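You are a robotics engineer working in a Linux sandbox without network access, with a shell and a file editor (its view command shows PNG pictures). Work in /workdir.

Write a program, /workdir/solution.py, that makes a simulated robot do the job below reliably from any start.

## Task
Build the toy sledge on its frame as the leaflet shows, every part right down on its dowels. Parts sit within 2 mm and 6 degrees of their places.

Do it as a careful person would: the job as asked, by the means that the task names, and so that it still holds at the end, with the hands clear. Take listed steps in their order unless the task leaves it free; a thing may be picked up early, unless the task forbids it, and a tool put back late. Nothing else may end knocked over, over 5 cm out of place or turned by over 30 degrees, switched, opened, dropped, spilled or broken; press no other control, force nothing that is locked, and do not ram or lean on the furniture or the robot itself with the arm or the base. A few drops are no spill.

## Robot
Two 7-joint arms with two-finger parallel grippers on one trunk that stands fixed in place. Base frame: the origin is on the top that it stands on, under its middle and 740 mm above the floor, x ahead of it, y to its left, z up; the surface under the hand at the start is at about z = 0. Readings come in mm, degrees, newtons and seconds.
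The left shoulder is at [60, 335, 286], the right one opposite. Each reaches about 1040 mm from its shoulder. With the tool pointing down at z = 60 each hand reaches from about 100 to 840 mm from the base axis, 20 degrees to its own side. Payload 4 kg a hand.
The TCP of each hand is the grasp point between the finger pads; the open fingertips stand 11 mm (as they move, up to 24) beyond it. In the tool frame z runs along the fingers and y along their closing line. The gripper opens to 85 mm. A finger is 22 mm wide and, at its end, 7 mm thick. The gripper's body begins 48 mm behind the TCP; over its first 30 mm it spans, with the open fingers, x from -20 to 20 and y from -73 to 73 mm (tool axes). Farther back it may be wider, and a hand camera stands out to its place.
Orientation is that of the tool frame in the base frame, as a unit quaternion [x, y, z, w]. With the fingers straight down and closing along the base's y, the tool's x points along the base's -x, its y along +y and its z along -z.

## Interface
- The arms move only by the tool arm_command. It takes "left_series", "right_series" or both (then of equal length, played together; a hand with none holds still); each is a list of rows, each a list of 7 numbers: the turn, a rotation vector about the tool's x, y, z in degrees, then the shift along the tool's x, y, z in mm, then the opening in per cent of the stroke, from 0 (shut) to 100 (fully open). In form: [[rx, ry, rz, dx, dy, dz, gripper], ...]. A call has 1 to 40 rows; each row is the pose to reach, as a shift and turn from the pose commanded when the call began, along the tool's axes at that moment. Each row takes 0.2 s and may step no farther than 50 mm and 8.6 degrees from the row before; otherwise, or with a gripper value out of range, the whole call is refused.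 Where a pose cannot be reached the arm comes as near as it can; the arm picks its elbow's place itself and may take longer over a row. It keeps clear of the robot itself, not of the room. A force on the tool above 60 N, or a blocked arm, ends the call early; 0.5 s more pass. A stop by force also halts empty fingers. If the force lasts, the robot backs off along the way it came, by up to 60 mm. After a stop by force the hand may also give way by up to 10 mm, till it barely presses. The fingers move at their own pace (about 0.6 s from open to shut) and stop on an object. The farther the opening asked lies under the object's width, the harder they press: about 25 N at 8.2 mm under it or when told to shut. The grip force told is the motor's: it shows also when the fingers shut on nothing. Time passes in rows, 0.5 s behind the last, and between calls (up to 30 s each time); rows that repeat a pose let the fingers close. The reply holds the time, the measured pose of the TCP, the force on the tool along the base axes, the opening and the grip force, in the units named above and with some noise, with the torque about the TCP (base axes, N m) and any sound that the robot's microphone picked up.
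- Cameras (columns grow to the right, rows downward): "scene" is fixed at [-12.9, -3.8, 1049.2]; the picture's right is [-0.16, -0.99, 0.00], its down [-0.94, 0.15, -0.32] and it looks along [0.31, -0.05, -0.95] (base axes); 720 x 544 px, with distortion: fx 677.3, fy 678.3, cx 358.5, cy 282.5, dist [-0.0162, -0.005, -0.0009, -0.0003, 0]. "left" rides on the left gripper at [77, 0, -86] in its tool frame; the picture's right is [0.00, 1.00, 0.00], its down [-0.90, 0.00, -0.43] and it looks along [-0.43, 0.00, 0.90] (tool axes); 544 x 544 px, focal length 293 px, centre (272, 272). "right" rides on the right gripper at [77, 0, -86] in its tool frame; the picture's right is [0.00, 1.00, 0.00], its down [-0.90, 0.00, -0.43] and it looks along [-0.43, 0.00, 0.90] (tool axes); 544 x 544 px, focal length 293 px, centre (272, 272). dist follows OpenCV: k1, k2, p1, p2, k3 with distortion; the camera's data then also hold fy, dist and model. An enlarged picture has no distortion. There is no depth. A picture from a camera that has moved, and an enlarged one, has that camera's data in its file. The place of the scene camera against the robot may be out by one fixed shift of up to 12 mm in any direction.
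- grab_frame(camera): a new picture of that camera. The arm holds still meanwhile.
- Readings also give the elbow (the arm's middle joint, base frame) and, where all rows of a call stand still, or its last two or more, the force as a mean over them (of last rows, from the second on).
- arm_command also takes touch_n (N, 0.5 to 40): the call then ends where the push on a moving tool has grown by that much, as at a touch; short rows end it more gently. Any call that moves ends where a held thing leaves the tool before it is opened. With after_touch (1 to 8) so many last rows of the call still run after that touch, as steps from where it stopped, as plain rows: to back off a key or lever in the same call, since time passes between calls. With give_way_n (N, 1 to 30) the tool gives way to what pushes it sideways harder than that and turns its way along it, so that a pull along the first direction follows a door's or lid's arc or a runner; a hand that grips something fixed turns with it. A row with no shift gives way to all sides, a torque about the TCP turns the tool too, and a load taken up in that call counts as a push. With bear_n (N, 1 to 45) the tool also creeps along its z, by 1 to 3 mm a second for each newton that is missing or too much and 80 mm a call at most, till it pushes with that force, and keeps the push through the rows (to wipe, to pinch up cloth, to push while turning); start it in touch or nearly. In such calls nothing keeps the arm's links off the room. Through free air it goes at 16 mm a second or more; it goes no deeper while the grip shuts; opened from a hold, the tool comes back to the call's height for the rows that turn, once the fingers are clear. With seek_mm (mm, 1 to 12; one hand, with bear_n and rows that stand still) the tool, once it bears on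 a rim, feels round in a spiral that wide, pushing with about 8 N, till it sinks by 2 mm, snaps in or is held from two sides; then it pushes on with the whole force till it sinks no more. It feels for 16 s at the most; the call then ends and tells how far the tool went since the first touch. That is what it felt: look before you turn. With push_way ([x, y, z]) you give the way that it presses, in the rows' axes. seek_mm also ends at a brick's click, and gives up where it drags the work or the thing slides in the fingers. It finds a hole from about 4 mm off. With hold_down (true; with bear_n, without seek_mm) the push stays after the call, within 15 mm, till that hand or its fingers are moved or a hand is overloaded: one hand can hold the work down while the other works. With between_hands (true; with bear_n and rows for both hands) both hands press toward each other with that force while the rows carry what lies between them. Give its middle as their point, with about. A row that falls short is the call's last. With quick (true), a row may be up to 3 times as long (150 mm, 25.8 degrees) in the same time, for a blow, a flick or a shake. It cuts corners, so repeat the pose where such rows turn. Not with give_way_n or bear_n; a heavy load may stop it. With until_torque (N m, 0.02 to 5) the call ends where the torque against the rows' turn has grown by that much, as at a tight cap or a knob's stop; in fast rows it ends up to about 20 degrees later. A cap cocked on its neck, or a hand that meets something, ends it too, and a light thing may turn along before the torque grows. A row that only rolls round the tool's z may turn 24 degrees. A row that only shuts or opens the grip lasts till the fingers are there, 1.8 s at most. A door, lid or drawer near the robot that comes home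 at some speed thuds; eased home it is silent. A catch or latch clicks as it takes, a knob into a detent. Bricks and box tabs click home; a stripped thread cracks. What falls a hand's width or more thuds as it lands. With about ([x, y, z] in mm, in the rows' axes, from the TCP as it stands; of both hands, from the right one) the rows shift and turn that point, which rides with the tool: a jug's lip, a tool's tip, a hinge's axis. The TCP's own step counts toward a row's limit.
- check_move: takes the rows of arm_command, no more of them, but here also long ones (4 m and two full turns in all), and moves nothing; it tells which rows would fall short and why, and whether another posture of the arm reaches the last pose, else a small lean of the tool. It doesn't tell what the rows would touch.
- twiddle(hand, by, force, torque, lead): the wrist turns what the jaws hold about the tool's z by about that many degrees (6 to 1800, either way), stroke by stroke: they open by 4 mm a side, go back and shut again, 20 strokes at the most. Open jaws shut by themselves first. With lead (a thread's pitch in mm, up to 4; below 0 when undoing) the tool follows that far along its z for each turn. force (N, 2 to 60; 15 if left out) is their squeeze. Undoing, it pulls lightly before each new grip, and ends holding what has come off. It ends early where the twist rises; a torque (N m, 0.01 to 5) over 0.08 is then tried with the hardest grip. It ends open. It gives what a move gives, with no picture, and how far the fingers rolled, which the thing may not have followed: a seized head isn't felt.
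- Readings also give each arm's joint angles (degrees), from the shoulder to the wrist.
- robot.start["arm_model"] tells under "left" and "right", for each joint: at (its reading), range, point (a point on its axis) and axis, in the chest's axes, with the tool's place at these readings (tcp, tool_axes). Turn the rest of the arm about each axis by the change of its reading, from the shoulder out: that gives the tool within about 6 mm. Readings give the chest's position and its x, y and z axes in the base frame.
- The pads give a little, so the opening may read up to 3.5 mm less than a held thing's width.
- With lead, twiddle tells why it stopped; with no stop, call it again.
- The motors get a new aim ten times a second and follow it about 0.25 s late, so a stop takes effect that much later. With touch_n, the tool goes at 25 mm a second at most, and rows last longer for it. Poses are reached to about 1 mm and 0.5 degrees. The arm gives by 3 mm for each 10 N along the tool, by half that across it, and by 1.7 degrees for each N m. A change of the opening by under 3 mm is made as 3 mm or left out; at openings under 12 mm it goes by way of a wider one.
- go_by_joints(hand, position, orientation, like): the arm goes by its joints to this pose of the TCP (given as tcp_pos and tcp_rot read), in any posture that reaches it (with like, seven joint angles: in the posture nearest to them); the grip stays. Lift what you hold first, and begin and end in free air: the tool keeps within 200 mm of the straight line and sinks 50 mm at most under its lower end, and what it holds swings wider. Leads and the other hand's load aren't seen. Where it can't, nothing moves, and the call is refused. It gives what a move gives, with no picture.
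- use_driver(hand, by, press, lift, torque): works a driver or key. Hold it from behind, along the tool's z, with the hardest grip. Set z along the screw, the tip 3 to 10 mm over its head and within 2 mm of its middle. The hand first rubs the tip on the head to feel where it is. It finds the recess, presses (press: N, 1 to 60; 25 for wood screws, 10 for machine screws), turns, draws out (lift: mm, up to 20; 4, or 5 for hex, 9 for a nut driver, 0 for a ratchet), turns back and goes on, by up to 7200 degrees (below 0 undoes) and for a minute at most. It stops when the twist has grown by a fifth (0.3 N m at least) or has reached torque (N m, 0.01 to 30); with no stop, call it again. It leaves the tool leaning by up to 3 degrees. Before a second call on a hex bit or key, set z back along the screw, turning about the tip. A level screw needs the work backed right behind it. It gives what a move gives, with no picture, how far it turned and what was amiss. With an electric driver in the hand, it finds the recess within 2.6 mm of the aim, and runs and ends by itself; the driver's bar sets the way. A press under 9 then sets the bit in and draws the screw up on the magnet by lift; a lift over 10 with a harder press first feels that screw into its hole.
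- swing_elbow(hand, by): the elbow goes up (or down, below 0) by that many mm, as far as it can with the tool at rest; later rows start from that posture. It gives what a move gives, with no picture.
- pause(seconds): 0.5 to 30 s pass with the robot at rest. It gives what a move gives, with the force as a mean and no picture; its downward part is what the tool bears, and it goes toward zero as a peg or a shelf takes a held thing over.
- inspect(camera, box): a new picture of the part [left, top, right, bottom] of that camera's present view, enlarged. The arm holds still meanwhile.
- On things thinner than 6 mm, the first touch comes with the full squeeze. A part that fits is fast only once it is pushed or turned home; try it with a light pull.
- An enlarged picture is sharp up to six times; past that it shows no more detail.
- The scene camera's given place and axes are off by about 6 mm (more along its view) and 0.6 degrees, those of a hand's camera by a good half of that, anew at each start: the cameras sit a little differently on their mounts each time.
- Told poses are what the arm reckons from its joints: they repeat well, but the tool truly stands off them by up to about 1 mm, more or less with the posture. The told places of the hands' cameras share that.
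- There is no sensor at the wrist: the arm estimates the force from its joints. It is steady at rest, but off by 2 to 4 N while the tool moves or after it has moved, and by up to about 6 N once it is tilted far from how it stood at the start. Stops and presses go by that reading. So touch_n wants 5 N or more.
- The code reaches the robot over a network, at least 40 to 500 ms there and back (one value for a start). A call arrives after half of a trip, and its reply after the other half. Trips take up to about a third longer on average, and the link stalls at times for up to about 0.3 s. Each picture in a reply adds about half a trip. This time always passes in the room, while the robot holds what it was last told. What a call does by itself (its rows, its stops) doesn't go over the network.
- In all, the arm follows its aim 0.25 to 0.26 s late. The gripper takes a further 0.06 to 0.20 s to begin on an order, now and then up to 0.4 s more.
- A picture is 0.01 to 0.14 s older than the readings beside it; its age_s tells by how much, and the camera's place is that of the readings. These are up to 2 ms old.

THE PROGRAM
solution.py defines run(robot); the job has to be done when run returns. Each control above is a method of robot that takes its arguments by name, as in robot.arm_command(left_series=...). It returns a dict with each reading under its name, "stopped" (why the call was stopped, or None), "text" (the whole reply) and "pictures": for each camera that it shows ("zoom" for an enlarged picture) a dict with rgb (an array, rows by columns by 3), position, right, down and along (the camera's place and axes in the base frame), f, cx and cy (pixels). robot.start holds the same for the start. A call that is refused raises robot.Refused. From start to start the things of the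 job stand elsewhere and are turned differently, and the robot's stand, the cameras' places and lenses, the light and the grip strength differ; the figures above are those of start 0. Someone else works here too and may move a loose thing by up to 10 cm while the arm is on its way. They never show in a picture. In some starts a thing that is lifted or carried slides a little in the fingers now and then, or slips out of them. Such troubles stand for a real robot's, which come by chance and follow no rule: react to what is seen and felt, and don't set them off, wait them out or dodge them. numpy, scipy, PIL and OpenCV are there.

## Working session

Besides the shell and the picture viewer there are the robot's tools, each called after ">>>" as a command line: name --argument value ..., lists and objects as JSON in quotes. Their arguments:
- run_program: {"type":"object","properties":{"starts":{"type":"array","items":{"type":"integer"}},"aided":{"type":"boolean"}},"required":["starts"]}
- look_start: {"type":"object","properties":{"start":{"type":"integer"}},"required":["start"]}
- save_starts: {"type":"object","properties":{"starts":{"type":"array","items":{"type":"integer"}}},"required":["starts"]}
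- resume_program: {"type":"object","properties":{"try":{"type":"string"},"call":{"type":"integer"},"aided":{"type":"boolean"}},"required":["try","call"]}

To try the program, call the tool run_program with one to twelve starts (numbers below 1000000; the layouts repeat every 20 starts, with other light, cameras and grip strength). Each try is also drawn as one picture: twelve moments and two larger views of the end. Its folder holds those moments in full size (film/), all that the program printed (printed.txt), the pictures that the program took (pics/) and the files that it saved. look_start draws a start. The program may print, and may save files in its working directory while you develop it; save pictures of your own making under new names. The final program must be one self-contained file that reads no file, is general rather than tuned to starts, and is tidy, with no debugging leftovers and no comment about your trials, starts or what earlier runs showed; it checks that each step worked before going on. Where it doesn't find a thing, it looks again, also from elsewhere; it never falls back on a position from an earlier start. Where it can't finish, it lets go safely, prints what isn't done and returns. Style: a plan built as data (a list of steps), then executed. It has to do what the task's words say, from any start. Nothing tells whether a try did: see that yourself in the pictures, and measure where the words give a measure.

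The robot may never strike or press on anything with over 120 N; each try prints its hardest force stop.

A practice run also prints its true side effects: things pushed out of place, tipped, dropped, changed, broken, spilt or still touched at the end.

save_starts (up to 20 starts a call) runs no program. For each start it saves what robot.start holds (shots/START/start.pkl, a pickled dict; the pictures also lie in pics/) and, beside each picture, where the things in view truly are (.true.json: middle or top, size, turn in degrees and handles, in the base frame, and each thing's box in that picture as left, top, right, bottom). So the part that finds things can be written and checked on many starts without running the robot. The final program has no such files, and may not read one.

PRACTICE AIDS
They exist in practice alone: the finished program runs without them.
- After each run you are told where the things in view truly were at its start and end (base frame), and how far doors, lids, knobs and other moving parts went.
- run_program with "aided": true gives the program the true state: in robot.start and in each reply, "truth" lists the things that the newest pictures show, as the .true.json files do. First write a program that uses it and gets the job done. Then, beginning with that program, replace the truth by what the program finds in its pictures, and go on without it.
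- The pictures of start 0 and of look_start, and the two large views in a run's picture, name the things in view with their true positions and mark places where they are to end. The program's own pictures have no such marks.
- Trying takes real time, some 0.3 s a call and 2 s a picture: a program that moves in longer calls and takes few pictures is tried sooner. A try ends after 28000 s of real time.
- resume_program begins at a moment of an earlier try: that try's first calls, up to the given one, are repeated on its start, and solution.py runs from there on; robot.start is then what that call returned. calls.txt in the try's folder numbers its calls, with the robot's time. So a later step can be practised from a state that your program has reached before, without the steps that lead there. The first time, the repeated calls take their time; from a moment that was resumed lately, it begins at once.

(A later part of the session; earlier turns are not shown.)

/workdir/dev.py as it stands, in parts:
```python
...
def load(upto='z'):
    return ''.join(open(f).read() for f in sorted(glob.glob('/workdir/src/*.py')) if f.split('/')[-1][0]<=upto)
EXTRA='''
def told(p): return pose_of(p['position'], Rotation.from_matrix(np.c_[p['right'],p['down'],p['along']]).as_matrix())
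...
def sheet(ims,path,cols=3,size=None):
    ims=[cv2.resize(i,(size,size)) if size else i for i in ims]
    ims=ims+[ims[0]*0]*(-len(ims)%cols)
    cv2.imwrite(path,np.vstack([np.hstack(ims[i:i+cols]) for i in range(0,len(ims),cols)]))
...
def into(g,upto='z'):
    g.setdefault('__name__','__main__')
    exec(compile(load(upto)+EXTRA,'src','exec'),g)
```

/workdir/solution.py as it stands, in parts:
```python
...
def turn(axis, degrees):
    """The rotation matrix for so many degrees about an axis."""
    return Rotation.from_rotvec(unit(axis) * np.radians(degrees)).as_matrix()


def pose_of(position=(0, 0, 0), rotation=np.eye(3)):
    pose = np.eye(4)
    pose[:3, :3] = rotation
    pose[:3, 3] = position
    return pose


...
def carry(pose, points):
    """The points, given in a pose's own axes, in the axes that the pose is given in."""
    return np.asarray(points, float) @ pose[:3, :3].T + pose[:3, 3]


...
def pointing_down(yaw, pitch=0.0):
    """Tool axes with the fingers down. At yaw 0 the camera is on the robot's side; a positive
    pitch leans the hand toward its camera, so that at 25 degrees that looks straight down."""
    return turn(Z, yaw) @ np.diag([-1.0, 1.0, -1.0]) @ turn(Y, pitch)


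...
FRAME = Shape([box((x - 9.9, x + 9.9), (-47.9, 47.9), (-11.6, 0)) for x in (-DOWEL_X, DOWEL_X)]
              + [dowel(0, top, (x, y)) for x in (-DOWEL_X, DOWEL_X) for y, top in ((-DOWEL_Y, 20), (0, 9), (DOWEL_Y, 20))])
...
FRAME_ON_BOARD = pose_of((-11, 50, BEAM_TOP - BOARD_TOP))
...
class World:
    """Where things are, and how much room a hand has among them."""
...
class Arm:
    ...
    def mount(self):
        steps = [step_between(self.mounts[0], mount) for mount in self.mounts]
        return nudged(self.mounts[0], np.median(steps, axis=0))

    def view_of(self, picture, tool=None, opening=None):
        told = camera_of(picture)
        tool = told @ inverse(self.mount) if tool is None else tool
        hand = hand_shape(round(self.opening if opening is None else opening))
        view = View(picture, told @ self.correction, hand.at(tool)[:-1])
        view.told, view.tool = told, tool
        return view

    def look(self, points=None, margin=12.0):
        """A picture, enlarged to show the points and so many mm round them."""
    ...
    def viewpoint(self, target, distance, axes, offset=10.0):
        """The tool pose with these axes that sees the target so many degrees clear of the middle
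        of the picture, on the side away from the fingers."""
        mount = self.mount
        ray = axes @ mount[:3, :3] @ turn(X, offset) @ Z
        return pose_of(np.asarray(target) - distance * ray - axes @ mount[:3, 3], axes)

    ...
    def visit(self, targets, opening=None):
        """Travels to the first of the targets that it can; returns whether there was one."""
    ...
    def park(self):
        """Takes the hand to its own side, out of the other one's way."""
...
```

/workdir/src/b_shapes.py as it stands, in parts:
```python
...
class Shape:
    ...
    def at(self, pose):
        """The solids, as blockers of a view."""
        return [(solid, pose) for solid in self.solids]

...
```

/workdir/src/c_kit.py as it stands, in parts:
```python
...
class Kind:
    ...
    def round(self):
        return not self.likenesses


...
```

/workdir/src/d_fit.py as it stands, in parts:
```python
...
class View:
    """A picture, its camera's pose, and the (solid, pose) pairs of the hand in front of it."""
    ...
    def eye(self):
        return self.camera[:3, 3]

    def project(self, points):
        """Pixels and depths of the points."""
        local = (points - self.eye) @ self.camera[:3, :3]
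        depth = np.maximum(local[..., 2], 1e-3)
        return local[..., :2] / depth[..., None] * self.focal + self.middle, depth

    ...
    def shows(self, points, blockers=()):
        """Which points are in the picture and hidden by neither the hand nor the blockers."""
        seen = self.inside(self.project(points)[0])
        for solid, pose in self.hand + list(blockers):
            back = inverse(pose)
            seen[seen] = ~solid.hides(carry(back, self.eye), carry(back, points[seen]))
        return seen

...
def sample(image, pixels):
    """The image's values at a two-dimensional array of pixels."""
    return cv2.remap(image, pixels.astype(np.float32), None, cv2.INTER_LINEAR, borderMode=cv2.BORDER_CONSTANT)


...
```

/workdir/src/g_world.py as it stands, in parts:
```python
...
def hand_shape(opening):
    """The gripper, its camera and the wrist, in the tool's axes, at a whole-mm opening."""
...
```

View /workdir/tmp/a.png

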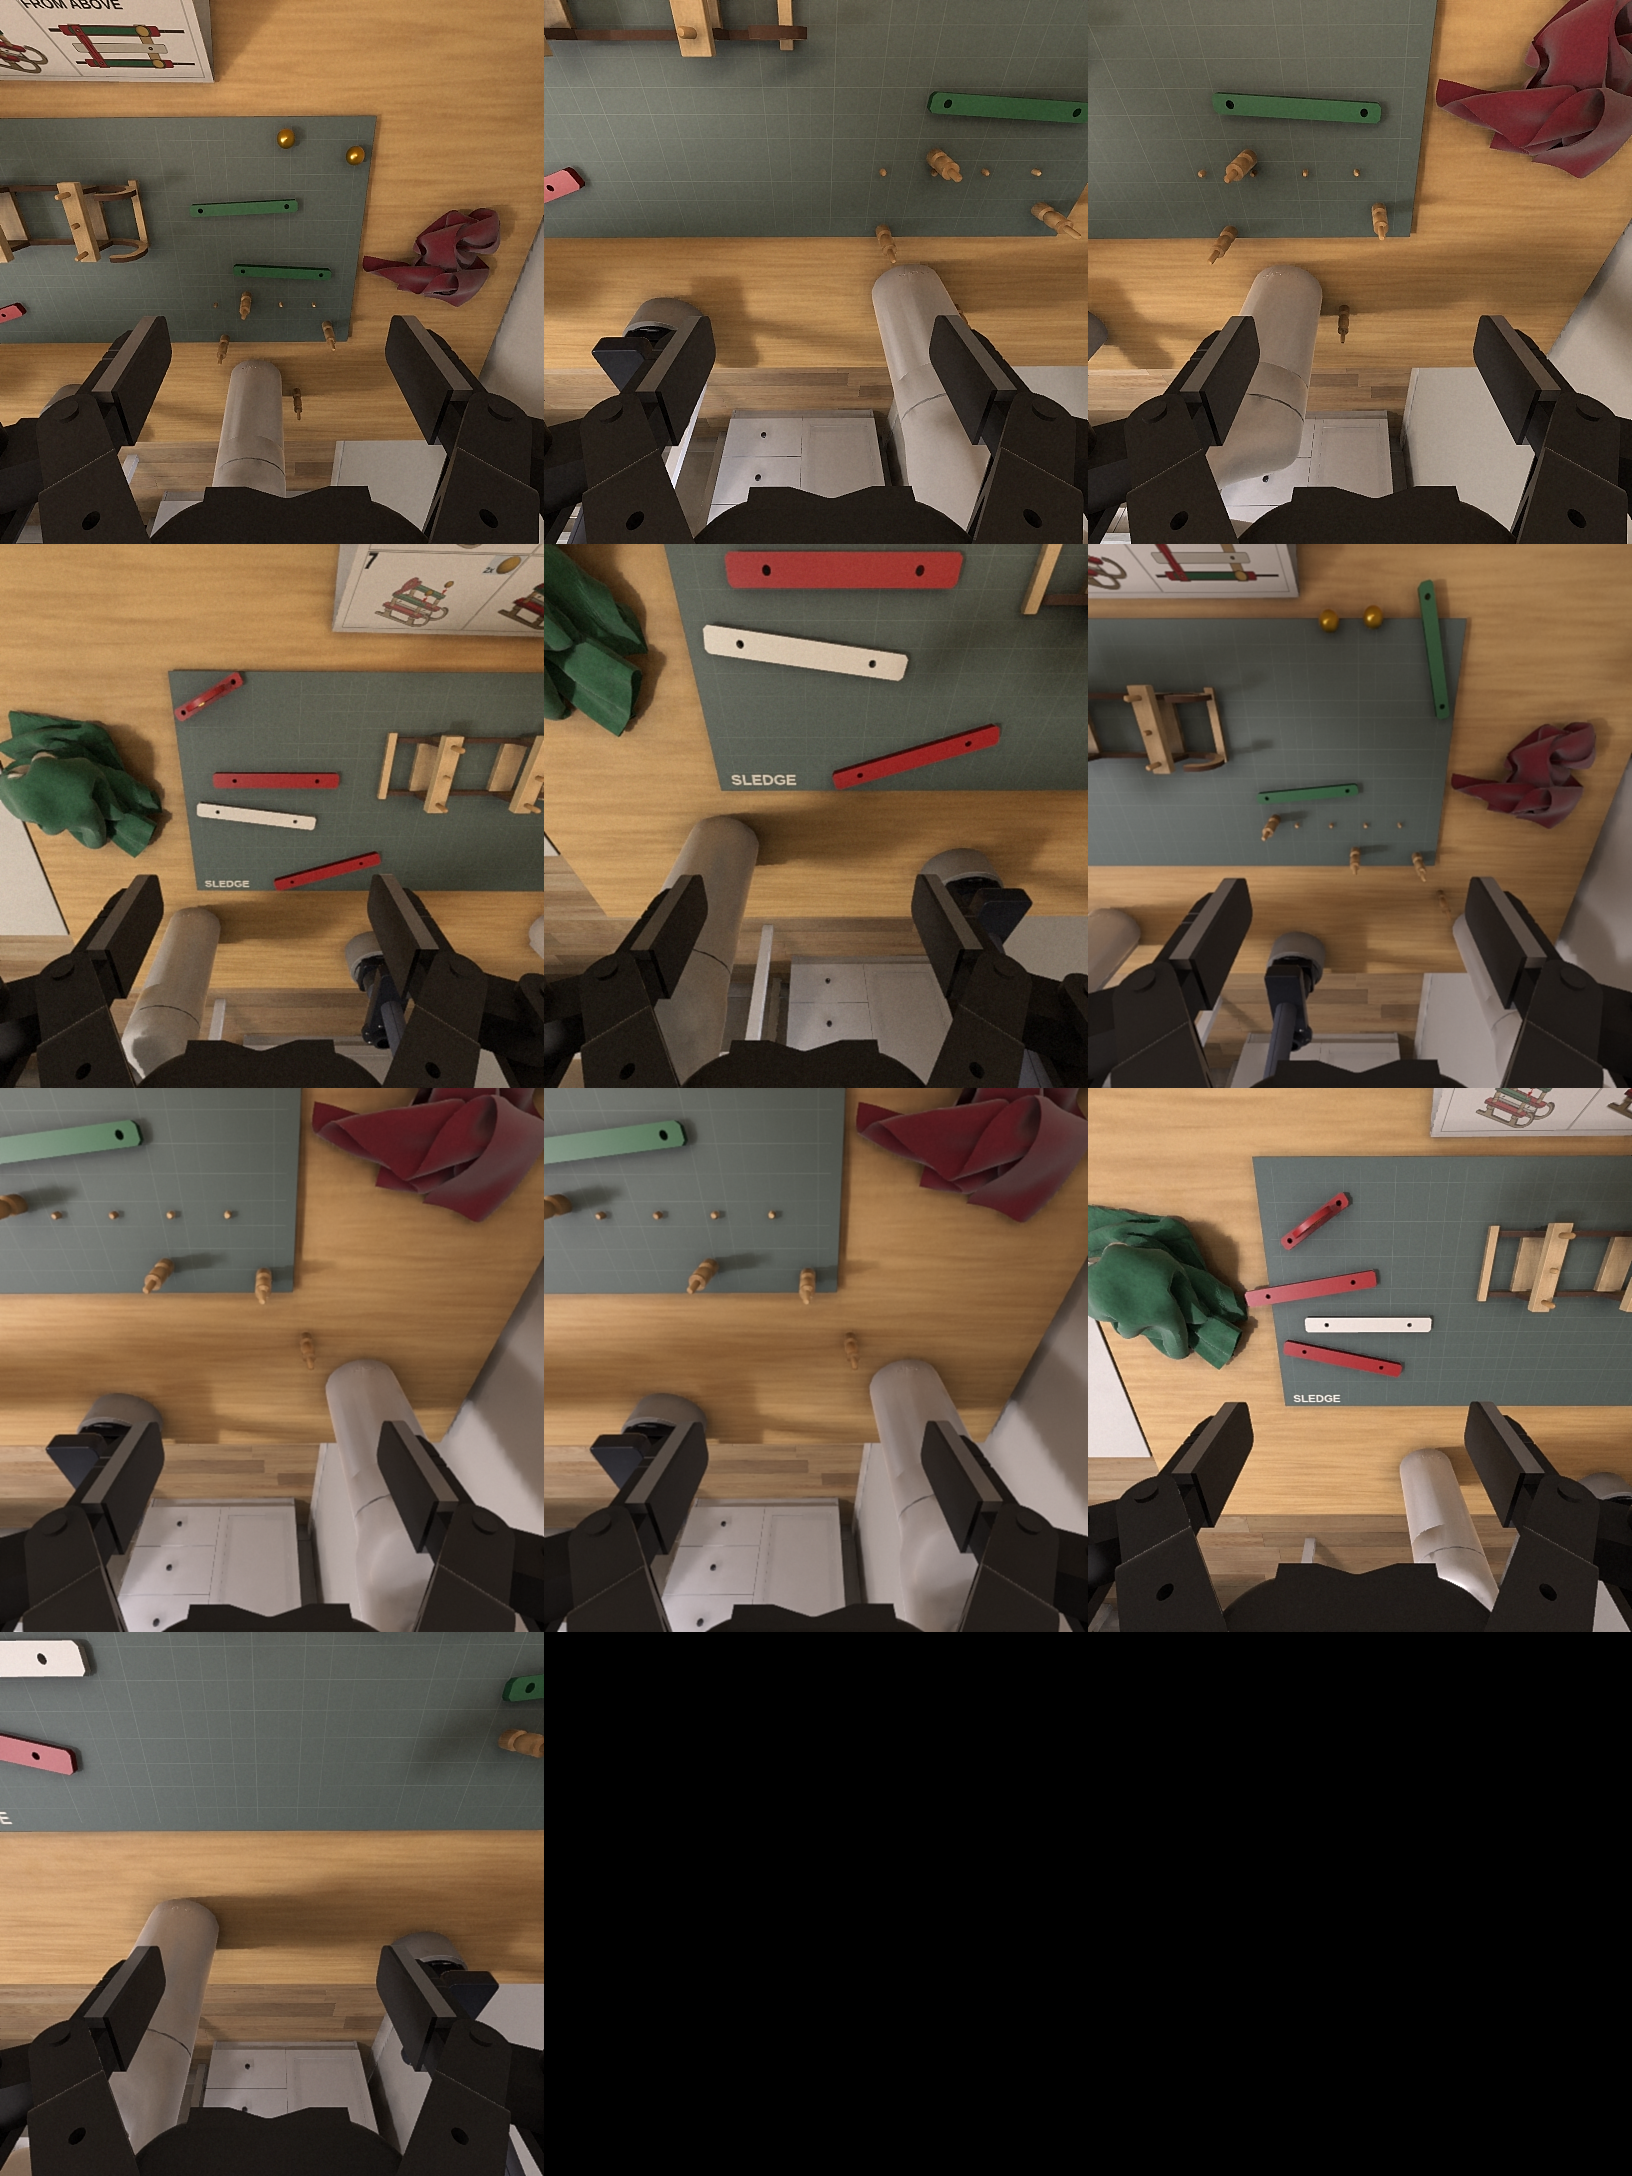

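```bash
cd /workdir && cat > exp.py <<'EOF'

import pickle,time
np.set_printoptions(precision=1,suppress=True,linewidth=200)
def run(robot):
    w=World(); arms=[Arm(robot,n,w) for n in('left','right')]; arms[0].other,arms[1].other=arms[1],arms[0]
    tr={t['name']:t for t in robot.start['truth']}
    b=tr['sledge kit board']['centre']; w.board=pose_of([b[0],b[1],9],turn(Z,-90)); w.frame=w.board@FRAME_ON_BOARD
    l=tr['sledge leaflet']; w.leaflet=pose_of([l['centre'][0]-96,l['centre'][1],0],turn(Z,l['yaw']+90))
    log=[]; bad=[]
    def keep(a,v,tag):
        log.append(dict(tag=tag,hand=a.name,pic=dict(rgb=v.rgb,f=v.focal,cx=v.middle[0]+.5,cy=v.middle[1]+.5),told=v.told,tool=v.tool,opening=a.opening,joints=a.joints))
    def cam(a,p,yaw,pitch):
        R=pointing_down(yaw,pitch); return pose_of(np.array(p)-R@a.mount[:3,3],R)
    for a in arms: keep(a,a.view_of(robot.start['pictures'][a.name]),'start')
    for a in arms[::-1]:
        a.other.park(); s=a.side
        for yaw,pitch in [(0,0),(90,35),(180,-10),(270,30)]:
            T=[a.viewpoint(w.frame[:3,3],d,pointing_down(s*(yaw-dy),pitch)) for d in (200,240) for dy in (0,20)]
            if a.visit(T): keep(a,a.look(carry(w.frame,FRAME.corners)),'cal')
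            else: bad.append((a.name,yaw))
        for tag,T in [('wide',[cam(a,[b[0]+140,b[1]+s*280,400],180,0)]),('near',[cam(a,[310,s*190,300],180,-5)]),('outer',[cam(a,[310,s*y,300],180,-5) for y in (450,400,350)])]:
            if a.name=='left' and tag!='wide': continue
            if not a.visit(T): bad.append((a.name,tag)); continue
            keep(a,a.look(),tag)
            if tag!='wide':
                keep(a,a.view_of(robot.inspect(camera=a.name,box=[122,100,422,400])['pictures']['zoom']),tag+'z')
    print('bad',bad)
    pickle.dump(dict(log=log,truth=robot.start['truth']),open('log.pkl','wb'))
EOF
cat src/*.py exp.py > solution.py
```

```text
(no output)
```

>>> run_program --starts '[22,26,27,29,30,34,36,37]' --aided true

```text
start 22: the program ran to its end; ended at 79 s after 32 calls; force stops 0; side effects: none; picture: runs/007_start22/film.png
truly, at the start (base frame, mm): deck slat middle [319.0, 322.0, 14.0], turned -62.0 degrees; deck slat middle [181.0, 219.0, 11.0], turned -57.0 degrees; deck slat middle [470.0, 376.0, 14.0], turned 146.0 degrees; turned post middle [280.0, -134.0, 39.0], turned 126.0 degrees; turned post middle [240.0, -206.0, 39.0], turned 115.0 degrees; turned post middle [162.0, -333.0, 7.0], turned 96.0 degrees; turned post middle [271.0, -374.0, 39.0], turned -102.0 degrees; side rail middle [467.0, -347.0, 14.0], turned 80.0 degrees; side rail middle [347.0, -256.0, 14.0], turned -112.0 degrees; back rest middle [477.0, 249.0, 30.0], turned 76.0 degrees; glitter knob middle [362.0, -161.0, 19.0], turned 159.0 degrees; glitter knob middle [318.0, -134.0, 19.0], turned 171.0 degrees; sledge frame middle [414.0, 14.0, 45.0], turned -90.0 degrees; sledge leaflet middle [656.0, 32.0, 133.0], turned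 -89.0 degrees; sledge kit board middle [364.0, 16.0, 9.0], turned -90.0 degrees
truly, at the end (base frame, mm): deck slat middle [319.0, 322.0, 14.0], turned -62.0 degrees; deck slat middle [181.0, 219.0, 11.0], turned -57.0 degrees; deck slat middle [470.0, 376.0, 14.0], turned 146.0 degrees; turned post middle [280.0, -134.0, 39.0], turned 126.0 degrees; turned post middle [240.0, -206.0, 39.0], turned 115.0 degrees; turned post middle [162.0, -333.0, 7.0], turned 96.0 degrees; turned post middle [271.0, -374.0, 39.0], turned -102.0 degrees; side rail middle [467.0, -347.0, 14.0], turned 80.0 degrees; side rail middle [347.0, -256.0, 14.0], turned -112.0 degrees; back rest middle [477.0, 249.0, 30.0], turned 76.0 degrees; glitter knob middle [362.0, -161.0, 19.0], turned 159.0 degrees; glitter knob middle [318.0, -134.0, 19.0], turned 171.0 degrees; red velvet cloth middle [348.0, -506.0, 20.0], its own corners [[416.0, -557.0, 2.0], [376.0, -465.0, 0.0], [349.0, -395.0, 0.0], [281.0, -496.0, 2.0]], 17% lying open; green t-shirt middle [383.0, 553.0, 32.0], its own corners (two of the hem, then the upper outer ends) [[378.0, 632.0, 1.0], [387.0, 560.0, 1.0], [285.0, 504.0, 1.0], [460.0, 608.0, 1.0]], the middle of its top edge [361.0, 469.0, 5.0], 20% lying open; sledge frame middle [414.0, 14.0, 45.0], turned -90.0 degrees; sledge leaflet middle [656.0, 32.0, 133.0], turned -89.0 degrees
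bad []

start 26: the program ran to its end; ended at 69 s after 34 calls; force stops 0; side effects: none; picture: runs/007_start26/film.png
truly, at the start (base frame, mm): deck slat middle [302.0, 328.0, 14.0], turned -85.0 degrees; deck slat middle [165.0, 209.0, 14.0], turned -153.0 degrees; deck slat middle [345.0, 286.0, 14.0], turned -90.0 degrees; turned post middle [211.0, -175.0, 39.0], turned -113.0 degrees; turned post middle [143.0, -414.0, 7.0], turned -19.0 degrees; turned post middle [249.0, -250.0, 39.0], turned 150.0 degrees; turned post middle [199.0, -340.0, 39.0], turned 163.0 degrees; side rail middle [388.0, -256.0, 14.0], turned -92.0 degrees; side rail middle [395.0, -369.0, 14.0], turned 175.0 degrees; back rest middle [460.0, 327.0, 30.0], turned -132.0 degrees; glitter knob middle [467.0, -276.0, 19.0], turned -16.0 degrees; glitter knob middle [316.0, -304.0, 19.0], turned 139.0 degrees; sledge frame middle [364.0, 14.0, 45.0], turned -90.0 degrees; sledge leaflet middle [594.0, -35.0, 133.0], turned -90.0 degrees; sledge kit board middle [314.0, 16.0, 9.0], turned -90.0 degrees
truly, at the end (base frame, mm): deck slat middle [302.0, 328.0, 14.0], turned -85.0 degrees; deck slat middle [165.0, 209.0, 14.0], turned -153.0 degrees; deck slat middle [345.0, 286.0, 14.0], turned -90.0 degrees; turned post middle [211.0, -175.0, 39.0], turned -113.0 degrees; turned post middle [143.0, -414.0, 7.0], turned -19.0 degrees; turned post middle [249.0, -250.0, 39.0], turned 150.0 degrees; turned post middle [199.0, -340.0, 39.0], turned 163.0 degrees; side rail middle [388.0, -256.0, 14.0], turned -92.0 degrees; side rail middle [395.0, -369.0, 14.0], turned 175.0 degrees; back rest middle [460.0, 327.0, 30.0], turned -132.0 degrees; glitter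 knob middle [467.0, -276.0, 19.0], turned -16.0 degrees; glitter knob middle [316.0, -304.0, 19.0], turned 139.0 degrees; red velvet cloth middle [298.0, -506.0, 20.0], its own corners [[365.0, -557.0, 2.0], [326.0, -465.0, 0.0], [299.0, -395.0, 0.0], [231.0, -496.0, 2.0]], 17% lying open; green t-shirt middle [333.0, 553.0, 32.0], its own corners (two of the hem, then the upper outer ends) [[329.0, 632.0, 1.0], [337.0, 560.0, 1.0], [235.0, 504.0, 1.0], [410.0, 608.0, 1.0]], the middle of its top edge [311.0, 469.0, 5.0], 20% lying open; sledge frame middle [364.0, 14.0, 45.0], turned -90.0 degrees; sledge kit board middle [314.0, 16.0, 9.0], turned -90.0 degrees
bad []

start 27: the program ran to its end; ended at 64 s after 32 calls; force stops 0; side effects: none; picture: runs/007_start27/film.png
truly, at the start (base frame, mm): deck slat middle [337.0, 336.0, 14.0], turned -90.0 degrees; deck slat middle [196.0, 265.0, 13.0], turned 126.0 degrees; deck slat middle [395.0, 336.0, 14.0], turned -90.0 degrees; turned post middle [203.0, -110.0, 39.0], turned 162.0 degrees; turned post middle [91.0, -217.0, 30.0], turned 30.0 degrees; turned post middle [234.0, -202.0, 39.0], turned -59.0 degrees; turned post middle [168.0, -199.0, 7.0], turned -92.0 degrees; side rail middle [326.0, -188.0, 14.0], turned 76.0 degrees; side rail middle [438.0, -195.0, 14.0], turned 131.0 degrees; back rest middle [523.0, 393.0, 30.0], turned 93.0 degrees; glitter knob middle [471.0, -315.0, 19.0], turned -33.0 degrees; glitter knob middle [527.0, -189.0, 19.0], turned -14.0 degrees; sledge frame middle [414.0, 64.0, 45.0], turned -90.0 degrees; sledge leaflet middle [664.0, 106.0, 133.0], turned -92.0 degrees; sledge kit board middle [364.0, 66.0, 9.0], turned -90.0 degrees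; green t-shirt middle [383.0, 603.0, 32.0], its own corners (two of the hem, then the upper outer ends) [[378.0, 682.0, 1.0], [387.0, 610.0, 1.0], [285.0, 554.0, 1.0], [460.0, 658.0, 1.0]], the middle of its top edge [361.0, 519.0, 5.0], 20% lying open
truly, at the end (base frame, mm): deck slat middle [337.0, 336.0, 14.0], turned -90.0 degrees; deck slat middle [196.0, 265.0, 13.0], turned 126.0 degrees; deck slat middle [395.0, 336.0, 14.0], turned -90.0 degrees; turned post middle [203.0, -110.0, 39.0], turned 162.0 degrees; turned post middle [91.0, -217.0, 30.0], turned 30.0 degrees; turned post middle [234.0, -202.0, 39.0], turned -59.0 degrees; turned post middle [168.0, -199.0, 7.0], turned -92.0 degrees; side rail middle [326.0, -188.0, 14.0], turned 76.0 degrees; side rail middle [438.0, -195.0, 14.0], turned 131.0 degrees; back rest middle [523.0, 393.0, 30.0], turned 93.0 degrees; glitter knob middle [471.0, -315.0, 19.0], turned -33.0 degrees; glitter knob middle [527.0, -189.0, 19.0], turned -14.0 degrees; red velvet cloth middle [348.0, -456.0, 20.0], its own corners [[415.0, -507.0, 2.0], [376.0, -415.0, 0.0], [349.0, -345.0, 0.0], [281.0, -446.0, 2.0]], 17% lying open; green t-shirt middle [383.0, 603.0, 32.0], its own corners (two of the hem, then the upper outer ends) [[378.0, 682.0, 1.0], [387.0, 610.0, 1.0], [285.0, 554.0, 1.0], [460.0, 658.0, 1.0]], the middle of its top edge [361.0, 519.0, 5.0], 20% lying open; sledge frame middle [414.0, 64.0, 45.0], turned -90.0 degrees; sledge leaflet middle [664.0, 106.0, 133.0], turned -92.0 degrees
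bad [('right', 270)]

start 29: the program ran to its end; ended at 75 s after 32 calls; force stops 0; side effects: none; picture: runs/007_start29/film.png
truly, at the start (base frame, mm): deck slat middle [357.0, 261.0, 14.0], turned -65.0 degrees; deck slat middle [272.0, 276.0, 14.0], turned 84.0 degrees; deck slat middle [430.0, 224.0, 14.0], turned -88.0 degrees; turned post middle [311.0, -278.0, 39.0], turned 85.0 degrees; turned post middle [265.0, -360.0, 39.0], turned 79.0 degrees; turned post middle [201.0, -396.0, 39.0], turned 73.0 degrees; turned post middle [219.0, -248.0, 39.0], turned -86.0 degrees; side rail middle [369.0, -249.0, 14.0], turned 100.0 degrees; side rail middle [371.0, -376.0, 14.0], turned 161.0 degrees; back rest middle [495.0, 281.0, 30.0], turned 108.0 degrees; glitter knob middle [518.0, -301.0, 19.0], turned 148.0 degrees; glitter knob middle [567.0, -407.0, 10.0], turned -41.0 degrees; sledge frame middle [414.0, -36.0, 45.0], turned -90.0 degrees; sledge leaflet middle [659.0, -95.0, 133.0], turned -92.0 degrees; sledge kit board middle [364.0, -34.0, 9.0], turned -90.0 degrees; green t-shirt middle [383.0, 503.0, 32.0], its own corners (two of the hem, then the upper outer ends) [[378.0, 582.0, 1.0], [387.0, 510.0, 1.0], [285.0, 454.0, 1.0], [460.0, 558.0, 1.0]], the middle of its top edge [361.0, 419.0, 5.0], 20% lying open
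truly, at the end (base frame, mm): deck slat middle [357.0, 261.0, 14.0], turned -65.0 degrees; deck slat middle [272.0, 276.0, 14.0], turned 84.0 degrees; deck slat middle [430.0, 224.0, 14.0], turned -88.0 degrees; turned post middle [311.0, -278.0, 39.0], turned 85.0 degrees; turned post middle [265.0, -360.0, 39.0], turned 79.0 degrees; turned post middle [201.0, -396.0, 39.0], turned 73.0 degrees; turned post middle [219.0, -248.0, 39.0], turned -86.0 degrees; side rail middle [369.0, -249.0, 14.0], turned 100.0 degrees; side rail middle [371.0, -376.0, 14.0], turned 161.0 degrees; back rest middle [495.0, 281.0, 30.0], turned 108.0 degrees; glitter knob middle [518.0, -301.0, 19.0], turned 148.0 degrees; glitter knob middle [567.0, -407.0, 10.0], turned -41.0 degrees; red velvet cloth middle [348.0, -556.0, 20.0], its own corners [[416.0, -607.0, 2.0], [376.0, -515.0, 0.0], [349.0, -445.0, 0.0], [281.0, -546.0, 2.0]], 17% lying open; green t-shirt middle [383.0, 503.0, 32.0], its own corners (two of the hem, then the upper outer ends) [[378.0, 582.0, 1.0], [387.0, 510.0, 1.0], [285.0, 454.0, 1.0], [460.0, 558.0, 1.0]], the middle of its top edge [361.0, 419.0, 5.0], 20% lying open; sledge frame middle [414.0, -36.0, 45.0], turned -90.0 degrees; sledge kit board middle [364.0, -34.0, 9.0], turned -90.0 degrees
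bad []

start 30: the program ran to its end; ended at 66 s after 32 calls; force stops 0; side effects: none; picture: runs/007_start30/film.png
truly, at the start (base frame, mm): deck slat middle [337.0, 336.0, 14.0], turned -90.0 degrees; deck slat middle [279.0, 336.0, 14.0], turned -90.0 degrees; deck slat middle [470.0, 400.0, 14.0], turned 171.0 degrees; turned post middle [276.0, -82.0, 39.0], turned -86.0 degrees; turned post middle [168.0, -194.0, 7.0], turned 98.0 degrees; turned post middle [236.0, -268.0, 39.0], turned -44.0 degrees; turned post middle [296.0, -325.0, 39.0], turned -126.0 degrees; side rail middle [354.0, -204.0, 14.0], turned -90.0 degrees; side rail middle [409.0, -204.0, 14.0], turned -90.0 degrees; back rest middle [542.0, 334.0, 28.0], turned -29.0 degrees; glitter knob middle [494.0, -162.0, 19.0], turned -5.0 degrees; glitter knob middle [525.0, -286.0, 19.0], turned -164.0 degrees; sledge frame middle [414.0, 64.0, 45.0], turned -90.0 degrees; sledge kit board middle [364.0, 66.0, 9.0], turned -90.0 degrees; sledge leaflet middle [669.0, 58.0, 133.0], turned -90.0 degrees
truly, at the end (base frame, mm): deck slat middle [337.0, 336.0, 14.0], turned -90.0 degrees; deck slat middle [279.0, 336.0, 14.0], turned -90.0 degrees; deck slat middle [470.0, 400.0, 14.0], turned 171.0 degrees; turned post middle [276.0, -82.0, 39.0], turned -86.0 degrees; turned post middle [168.0, -194.0, 7.0], turned 98.0 degrees; turned post middle [236.0, -268.0, 39.0], turned -44.0 degrees; turned post middle [296.0, -325.0, 39.0], turned -126.0 degrees; side rail middle [354.0, -204.0, 14.0], turned -90.0 degrees; side rail middle [409.0, -204.0, 14.0], turned -90.0 degrees; back rest middle [542.0, 334.0, 28.0], turned -29.0 degrees; glitter knob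 middle [494.0, -162.0, 19.0], turned -5.0 degrees; glitter knob middle [525.0, -286.0, 19.0], turned -164.0 degrees; red velvet cloth middle [348.0, -456.0, 20.0], its own corners [[415.0, -507.0, 2.0], [376.0, -415.0, 0.0], [349.0, -345.0, 0.0], [281.0, -446.0, 2.0]], 17% lying open; green t-shirt middle [383.0, 603.0, 32.0], its own corners (two of the hem, then the upper outer ends) [[378.0, 682.0, 1.0], [387.0, 610.0, 1.0], [285.0, 554.0, 1.0], [460.0, 658.0, 1.0]], the middle of its top edge [361.0, 519.0, 5.0], 20% lying open; sledge frame middle [414.0, 64.0, 45.0], turned -90.0 degrees; sledge kit board middle [364.0, 66.0, 9.0], turned -90.0 degrees
bad [('right', 270)]

start 34: the program ran to its end; ended at 73 s after 32 calls; force stops 0; side effects: none; picture: runs/007_start34/film.png
truly, at the start (base frame, mm): deck slat middle [291.0, 213.0, 14.0], turned 83.0 degrees; deck slat middle [193.0, 105.0, 14.0], turned 109.0 degrees; deck slat middle [345.0, 186.0, 14.0], turned -90.0 degrees; turned post middle [158.0, -283.0, 39.0], turned 178.0 degrees; turned post middle [28.0, -404.0, 30.0], turned 99.0 degrees; turned post middle [184.0, -447.0, 39.0], turned 69.0 degrees; turned post middle [238.0, -322.0, 39.0], turned -103.0 degrees; side rail middle [280.0, -375.0, 14.0], turned -93.0 degrees; side rail middle [373.0, -324.0, 14.0], turned 93.0 degrees; back rest middle [450.0, 269.0, 30.0], turned 119.0 degrees; glitter knob middle [455.0, -378.0, 19.0], turned -60.0 degrees; glitter knob middle [436.0, -461.0, 19.0], turned 174.0 degrees; sledge leaflet middle [613.0, -88.0, 133.0], turned -91.0 degrees; sledge frame middle [364.0, -86.0, 45.0], turned -90.0 degrees; sledge kit board middle [314.0, -84.0, 9.0], turned -90.0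 degrees
truly, at the end (base frame, mm): deck slat middle [291.0, 213.0, 14.0], turned 83.0 degrees; deck slat middle [193.0, 105.0, 14.0], turned 109.0 degrees; deck slat middle [345.0, 186.0, 14.0], turned -90.0 degrees; turned post middle [158.0, -283.0, 39.0], turned 178.0 degrees; turned post middle [28.0, -404.0, 30.0], turned 99.0 degrees; turned post middle [184.0, -447.0, 39.0], turned 69.0 degrees; turned post middle [238.0, -322.0, 39.0], turned -103.0 degrees; side rail middle [280.0, -375.0, 14.0], turned -93.0 degrees; side rail middle [373.0, -324.0, 14.0], turned 93.0 degrees; back rest middle [450.0, 269.0, 30.0], turned 119.0 degrees; glitter knob middle [455.0, -378.0, 19.0], turned -60.0 degrees; glitter knob middle [436.0, -461.0, 19.0], turned 174.0 degrees; red velvet cloth middle [298.0, -606.0, 20.0], its own corners [[366.0, -657.0, 2.0], [326.0, -565.0, 0.0], [299.0, -495.0, 0.0], [231.0, -596.0, 2.0]], 17% lying open; green t-shirt middle [333.0, 453.0, 32.0], its own corners (two of the hem, then the upper outer ends) [[328.0, 532.0, 1.0], [337.0, 460.0, 1.0], [235.0, 404.0, 1.0], [410.0, 508.0, 1.0]], the middle of its top edge [311.0, 369.0, 5.0], 20% lying open; sledge frame middle [364.0, -86.0, 45.0], turned -90.0 degrees; sledge kit board middle [314.0, -84.0, 9.0], turned -90.0 degrees
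bad []

start 36: the program ran to its end; ended at 88 s after 36 calls; force stops 0; side effects: none; picture: runs/007_start36/film.png
truly, at the start (base frame, mm): deck slat middle [287.0, 286.0, 14.0], turned -90.0 degrees; deck slat middle [145.0, 214.0, 12.0], turned -83.0 degrees; deck slat middle [345.0, 286.0, 14.0], turned -90.0 degrees; turned post middle [131.0, -177.0, 30.0], turned 70.0 degrees; turned post middle [133.0, -402.0, 30.0], turned -87.0 degrees; turned post middle [53.0, -239.0, 30.0], turned 61.0 degrees; turned post middle [92.0, -216.0, 30.0], turned -31.0 degrees; side rail middle [277.0, -308.0, 14.0], turned -139.0 degrees; side rail middle [374.0, -246.0, 14.0], turned 75.0 degrees; back rest middle [413.0, 345.0, 30.0], turned -67.0 degrees; glitter knob middle [280.0, -124.0, 19.0], turned 109.0 degrees; glitter knob middle [454.0, -339.0, 19.0], turned -161.0 degrees; sledge frame middle [364.0, 14.0, 45.0], turned -90.0 degrees; sledge kit board middle [314.0, 16.0, 9.0], turned -90.0 degrees; sledge leaflet middle [612.0, 50.0, 133.0], turned -90.0 degrees
truly, at the end (base frame, mm): deck slat middle [287.0, 286.0, 14.0], turned -90.0 degrees; deck slat middle [145.0, 214.0, 12.0], turned -83.0 degrees; deck slat middle [345.0, 286.0, 14.0], turned -90.0 degrees; turned post middle [131.0, -177.0, 30.0], turned 70.0 degrees; turned post middle [133.0, -402.0, 30.0], turned -87.0 degrees; turned post middle [53.0, -239.0, 30.0], turned 61.0 degrees; turned post middle [92.0, -216.0, 30.0], turned -31.0 degrees; side rail middle [277.0, -308.0, 14.0], turned -139.0 degrees; side rail middle [374.0, -246.0, 14.0], turned 75.0 degrees; back rest middle [413.0, 345.0, 30.0], turned -67.0 degrees; glitter knob middle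 [280.0, -124.0, 19.0], turned 109.0 degrees; glitter knob middle [454.0, -339.0, 19.0], turned -161.0 degrees; red velvet cloth middle [298.0, -506.0, 20.0], its own corners [[366.0, -557.0, 2.0], [326.0, -465.0, 0.0], [299.0, -395.0, 0.0], [231.0, -496.0, 2.0]], 17% lying open; green t-shirt middle [333.0, 553.0, 32.0], its own corners (two of the hem, then the upper outer ends) [[328.0, 632.0, 1.0], [337.0, 560.0, 1.0], [235.0, 504.0, 1.0], [410.0, 608.0, 1.0]], the middle of its top edge [311.0, 469.0, 5.0], 20% lying open; sledge frame middle [364.0, 14.0, 45.0], turned -90.0 degrees; sledge leaflet middle [612.0, 50.0, 133.0], turned -90.0 degrees
bad []

start 37: the program ran to its end; ended at 64 s after 32 calls; force stops 0; side effects: none; picture: runs/007_start37/film.png
truly, at the start (base frame, mm): deck slat middle [337.0, 236.0, 14.0], turned -90.0 degrees; deck slat middle [272.0, 204.0, 14.0], turned 85.0 degrees; deck slat middle [526.0, 285.0, 14.0], turned 115.0 degrees; turned post middle [273.0, -206.0, 39.0], turned 31.0 degrees; turned post middle [132.0, -368.0, 30.0], turned 139.0 degrees; turned post middle [227.0, -316.0, 39.0], turned 117.0 degrees; turned post middle [234.0, -365.0, 39.0], turned -29.0 degrees; side rail middle [354.0, -304.0, 14.0], turned -90.0 degrees; side rail middle [409.0, -304.0, 14.0], turned -90.0 degrees; back rest middle [434.0, 264.0, 30.0], turned -95.0 degrees; glitter knob middle [498.0, -295.0, 19.0], turned -128.0 degrees; glitter knob middle [527.0, -394.0, 19.0], turned 178.0 degrees; sledge frame middle [414.0, -36.0, 45.0], turned -90.0 degrees; sledge leaflet middle [660.0, -49.0, 133.0], turned -91.0 degrees; sledge kit board middle [364.0, -34.0, 9.0], turned -90.0 degrees
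truly, at the end (base frame, mm): deck slat middle [337.0, 236.0, 14.0], turned -90.0 degrees; deck slat middle [272.0, 204.0, 14.0], turned 85.0 degrees; deck slat middle [526.0, 285.0, 14.0], turned 115.0 degrees; turned post middle [273.0, -206.0, 39.0], turned 31.0 degrees; turned post middle [132.0, -368.0, 30.0], turned 139.0 degrees; turned post middle [227.0, -316.0, 39.0], turned 117.0 degrees; turned post middle [234.0, -365.0, 39.0], turned -29.0 degrees; side rail middle [354.0, -304.0, 14.0], turned -90.0 degrees; side rail middle [409.0, -304.0, 14.0], turned -90.0 degrees; back rest middle [434.0, 264.0, 30.0], turned -95.0 degrees; glitter knob middle [498.0, -295.0, 19.0], turned -128.0 degrees; glitter knob middle [527.0, -394.0, 19.0], turned 178.0 degrees; red velvet cloth middle [348.0, -556.0, 20.0], its own corners [[416.0, -607.0, 2.0], [376.0, -515.0, 0.0], [349.0, -445.0, 0.0], [281.0, -546.0, 2.0]], 17% lying open; green t-shirt middle [383.0, 503.0, 32.0], its own corners (two of the hem, then the upper outer ends) [[378.0, 582.0, 1.0], [387.0, 510.0, 1.0], [285.0, 454.0, 1.0], [460.0, 558.0, 1.0]], the middle of its top edge [361.0, 419.0, 5.0], 20% lying open; sledge frame middle [414.0, -36.0, 45.0], turned -90.0 degrees; sledge kit board middle [364.0, -34.0, 9.0], turned -90.0 degrees
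bad []
```

```bash
cd /workdir; ls runs
```

```text
002_start0
003_start0
004_start0
005_start0
006_start14
006_start19
007_start22
007_start26
007_start27
007_start29
007_start30
007_start34
007_start36
007_start37
```

```bash
cd /workdir && cat >> dev.py <<'EOF'
EXTRA+='''
import pickle,time
def survey_log(s,run='007'):
    d=pickle.load(open(f'/workdir/runs/{run}_start{s}/log.pkl','rb')); return d['log'],d['truth']
def log_view(e,corr=np.eye(4)):
    v=View(e['pic'],e['told']@corr,hand_shape(round(e['opening'])).at(e['tool'])[:-1]); v.told,v.tool=e['told'],e['tool']; v.tag=e['tag']; v.arm=e['hand']; return v
'''
EOF
python -c "
import dev; dev.into(globals())
ims=[]
for s in (22,26,27,30,34,36,37,29):
    L,t=survey_log(s)
    ims+=[e['pic']['rgb'][:,:,::-1] for e in L if e['tag'] in('nearz','outerz')]
sheet(ims,'tmp/a.png',4,400)
print(t[0])
"
```

```text
{'name': 'deck slat', 'centre': [357.0, 261.0, 14.0], 'size': [170.0, 20.0, 9.0], 'yaw': -65.0, 'tilt': 0, 'foot_top_z': [9.0, 18.0]}
```

View /workdir/tmp/a.png

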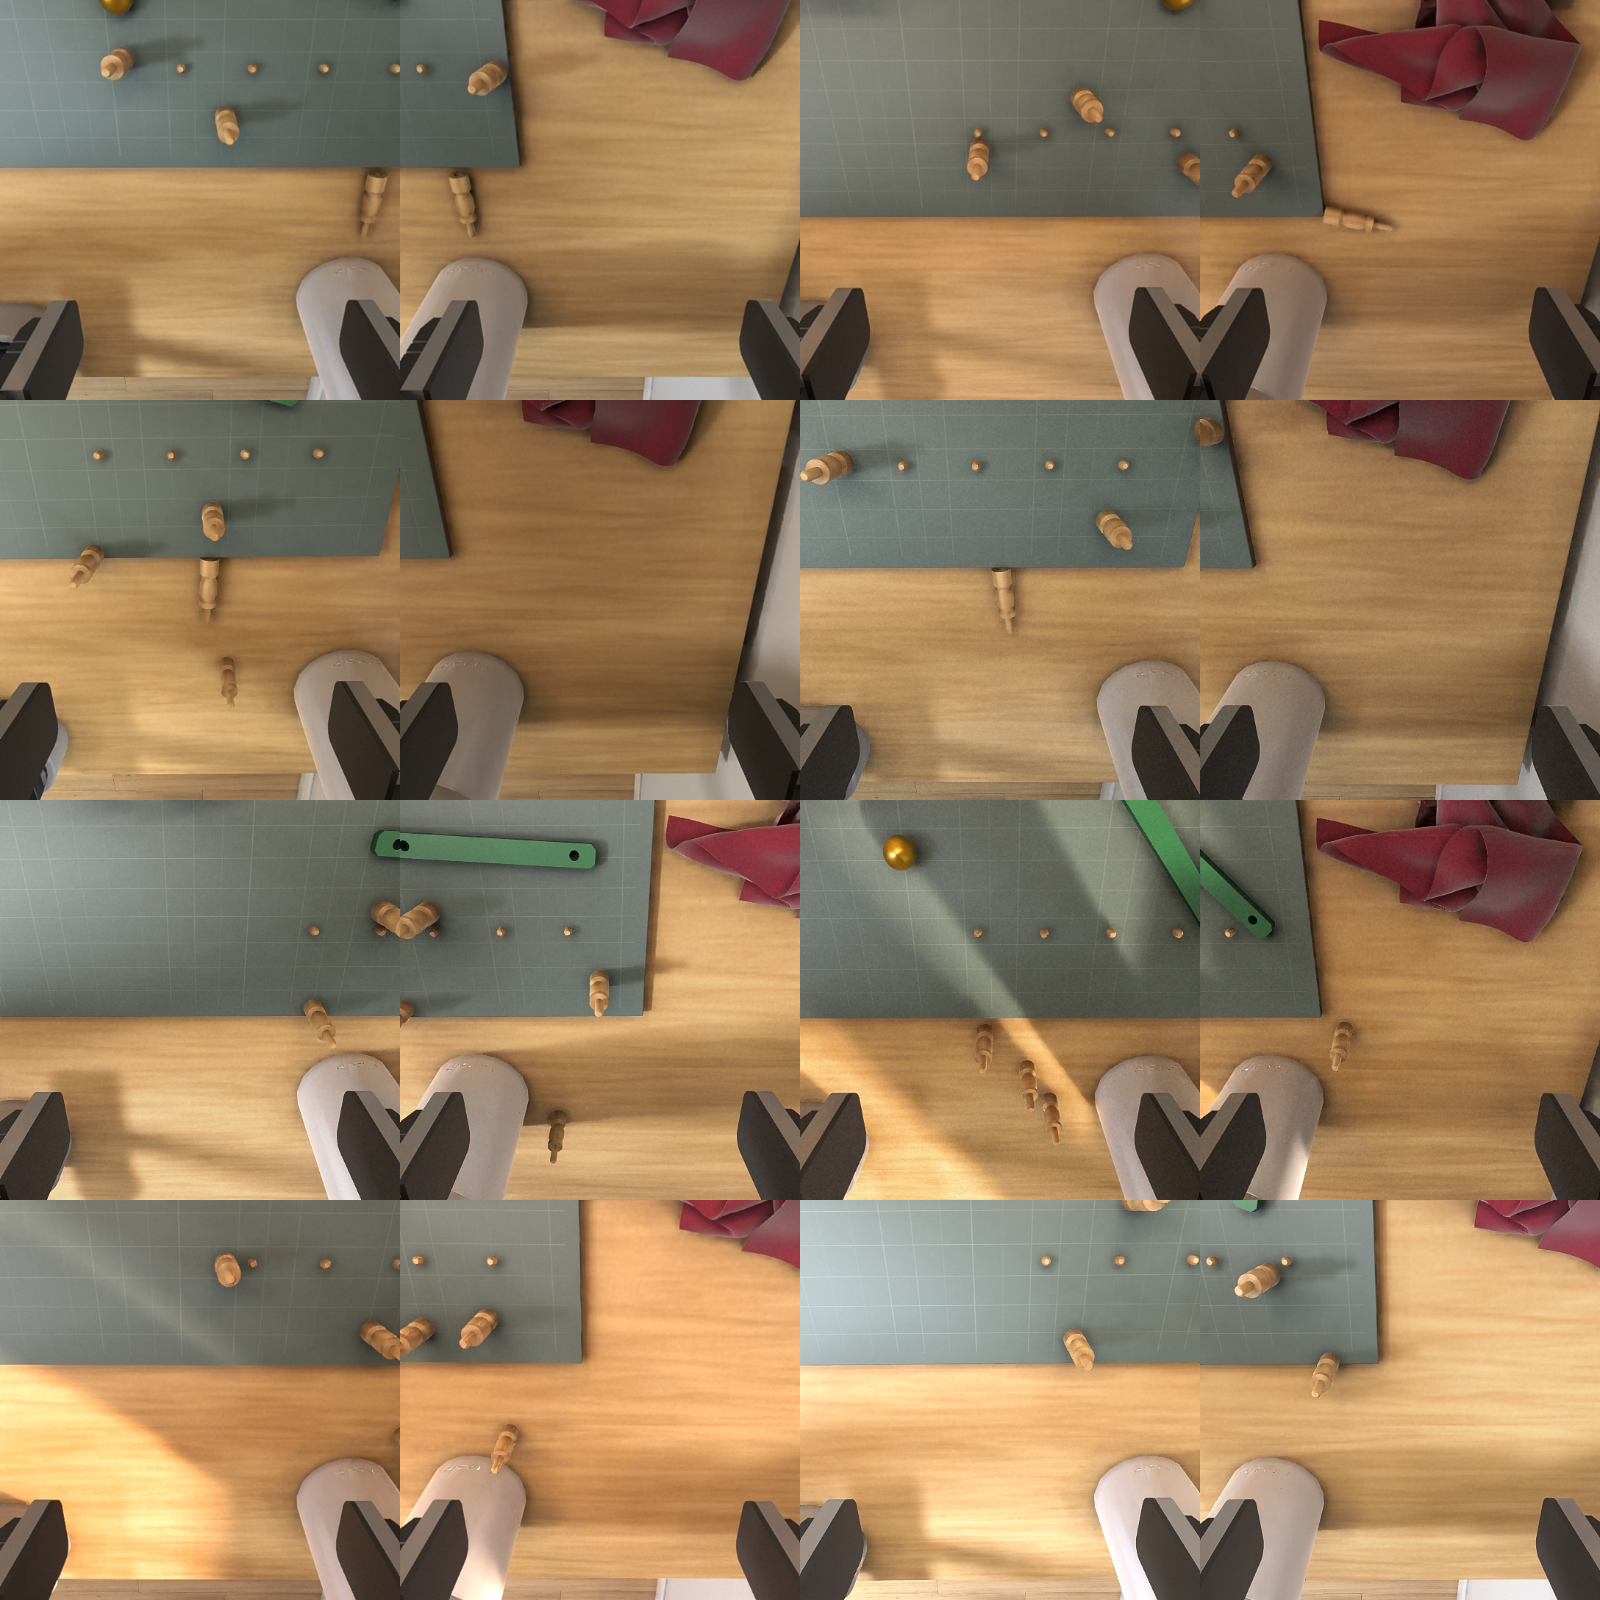

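```bash
cd /workdir && cat > t2.py <<'EOF'
import dev,json; dev.into(globals())
def start_views(s):
    st=pickle.load(open(f'shots/{s}/start.pkl','rb')); out=[]; tr={}
    for h in('left','right'):
        p=st['pictures'][h]; tool=pose_of(st[h+'_tcp_pos'],Rotation.from_quat(st[h+'_tcp_rot']).as_matrix())
        v=View(p,told(p),hand_shape(85).at(tool)[:-1]); v.told=v.camera; v.tool=tool; v.arm=h; v.tag='start'; out.append(v)
    for c in('left','right','scene'):
        for t in json.load(open(f'shots/{s}/pics/000_{c}.true.json'))['things']: tr[t['name'],tuple(t.get('centre',()))]=t
    return out,list(tr.values())
def cases():
    for s in range(20): yield (s,*start_views(s))
    for s in (22,26,27,29,30,34,36,37):
        L,t=survey_log(s); yield s,[log_view(e) for e in L],t
if __name__=='__main__':
  rows={}
  for s,vs,tr in cases():
    b=[t for t in tr if t['name']=='sledge kit board'][0]['centre']
    for v in vs:
        if v.tag=='cal': continue
        im=np.log(cv2.GaussianBlur(v.rgb.astype(np.float32),(0,0),1)+6)
        g=np.array([[b[0]+x,b[1]+y,9] for x in range(-150,151,20) for y in range(-380,381,20)],float); g=g[v.shows(g)]
        if len(g)<20: continue
        ref=np.median(sample(im,v.project(g)[0][None])[0],0)
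        rows.setdefault('ref',[]).append([ref[0]-ref[1],ref[1]-ref[2],ref[1]])
        def add(n,p,sub=True):
            p=np.array(p,float).reshape(-1,3); p=p[v.shows(p)]
            if len(p):
                c=sample(im,v.project(p)[0][None])[0]-ref
                rows.setdefault(n,[]).extend(np.c_[c[:,0]-c[:,1],c[:,1]-c[:,2],c[:,1]].tolist())
        add('board',g[::7])
        add('table',[[b[0]-200,b[1]+y,0] for y in(-150,-100,100,150)]+[[b[0]+178,b[1]+y,0] for y in(-380,380)])
        add('beam',[[b[0]+50+x,b[1]+11+y,57] for x in(-18,18) for y in(-56,56)])
        k=0
        for t in tr:
            c=np.array(t.get('centre',[0,0,0]))
            if t['name'] in('deck slat','side rail'):
                d=turn(Z,t['yaw'])@X; P=[c+d*q+[0,0,4] for q in(-35,0,35)]
                if t['name']=='side rail': add('green',P)
                else:
                    add('tmp',P)
                    for r in rows.pop('tmp',[]): rows.setdefault('red' if r[0]>0.36 else 'white',[]).append(r)
            if t['name']=='glitter knob': add('gold',[c+[x,y,2] for x in(-4,4) for y in(-4,4)])
            if t['name']=='turned post' and c[2]>35: add('post',[c-[0,0,8]])
            if t['name']=='red velvet cloth': add('cloth',[c+[x,y,0] for x in(-20,20) for y in(-20,20)])
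  for n,r in rows.items():
    r=np.array(r); print(n,len(r)); print(np.percentile(r,[1,5,25,50,75,95,99],axis=0).T)
EOF
python t2.py
```

```text
ref 101
[[-0.11 -0.09 -0.06 -0.04 -0.01  0.02  0.03]
 [-0.01  0.01  0.06  0.08  0.11  0.14  0.16]
 [ 4.43  4.47  4.58  4.7   4.77  4.86  4.95]]
board 4526
[[-0.33 -0.05 -0.02 -0.01  0.01  0.26  0.94]
 [-0.1  -0.07 -0.03 -0.    0.02  0.2   0.3 ]
 [-0.67 -0.4  -0.14 -0.    0.12  0.39  0.71]]
table 177
[[-0.09  0.2   0.27  0.29  0.32  0.37  0.39]
 [ 0.17  0.2   0.29  0.31  0.36  0.42  0.48]
 [-0.18 -0.07  0.17  0.32  0.43  0.58  0.76]]
beam 249
[[0.07 0.14 0.2  0.23 0.24 0.26 0.27]
 [0.1  0.13 0.17 0.21 0.22 0.25 0.26]
 [0.31 0.38 0.49 0.54 0.64 0.75 0.82]]
white 109
[[-0.03  0.01  0.05  0.08  0.1   0.11  0.12]
 [-0.08 -0.07 -0.04 -0.02 -0.01  0.    0.01]
 [ 0.6   0.67  0.72  0.76  0.8   0.93  0.96]]
red 194
[[ 0.53  0.61  0.84  0.95  1.07  1.22  1.34]
 [-0.14 -0.12 -0.1  -0.09 -0.08 -0.05  0.25]
 [-0.92 -0.75 -0.51 -0.39 -0.27  0.04  0.17]]
post 120
[[ 0.27  0.28  0.31  0.34  0.36  0.38  0.4 ]
 [ 0.24  0.26  0.31  0.35  0.38  0.41  0.44]
 [-0.43 -0.32 -0.16 -0.04  0.07  0.29  0.42]]
green 263
[[-0.51 -0.48 -0.43 -0.38 -0.32 -0.2  -0.15]
 [ 0.15  0.2   0.25  0.28  0.3   0.35  0.38]
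 [-0.62 -0.25 -0.12 -0.03  0.03  0.23  0.32]]
gold 324
[[ 0.05  0.15  0.3   0.37  0.41  0.46  0.51]
 [ 0.04  0.27  0.78  1.02  1.2   1.39  1.47]
 [-0.71 -0.49 -0.25 -0.1   0.08  0.48  0.66]]
cloth 3
[[ 0.61  0.63  0.76  0.93  0.94  0.94  0.95]
 [-0.28 -0.27 -0.27 -0.25 -0.23 -0.2  -0.2 ]
 [-0.89 -0.88 -0.84 -0.79 -0.79 -0.79 -0.78]]
```

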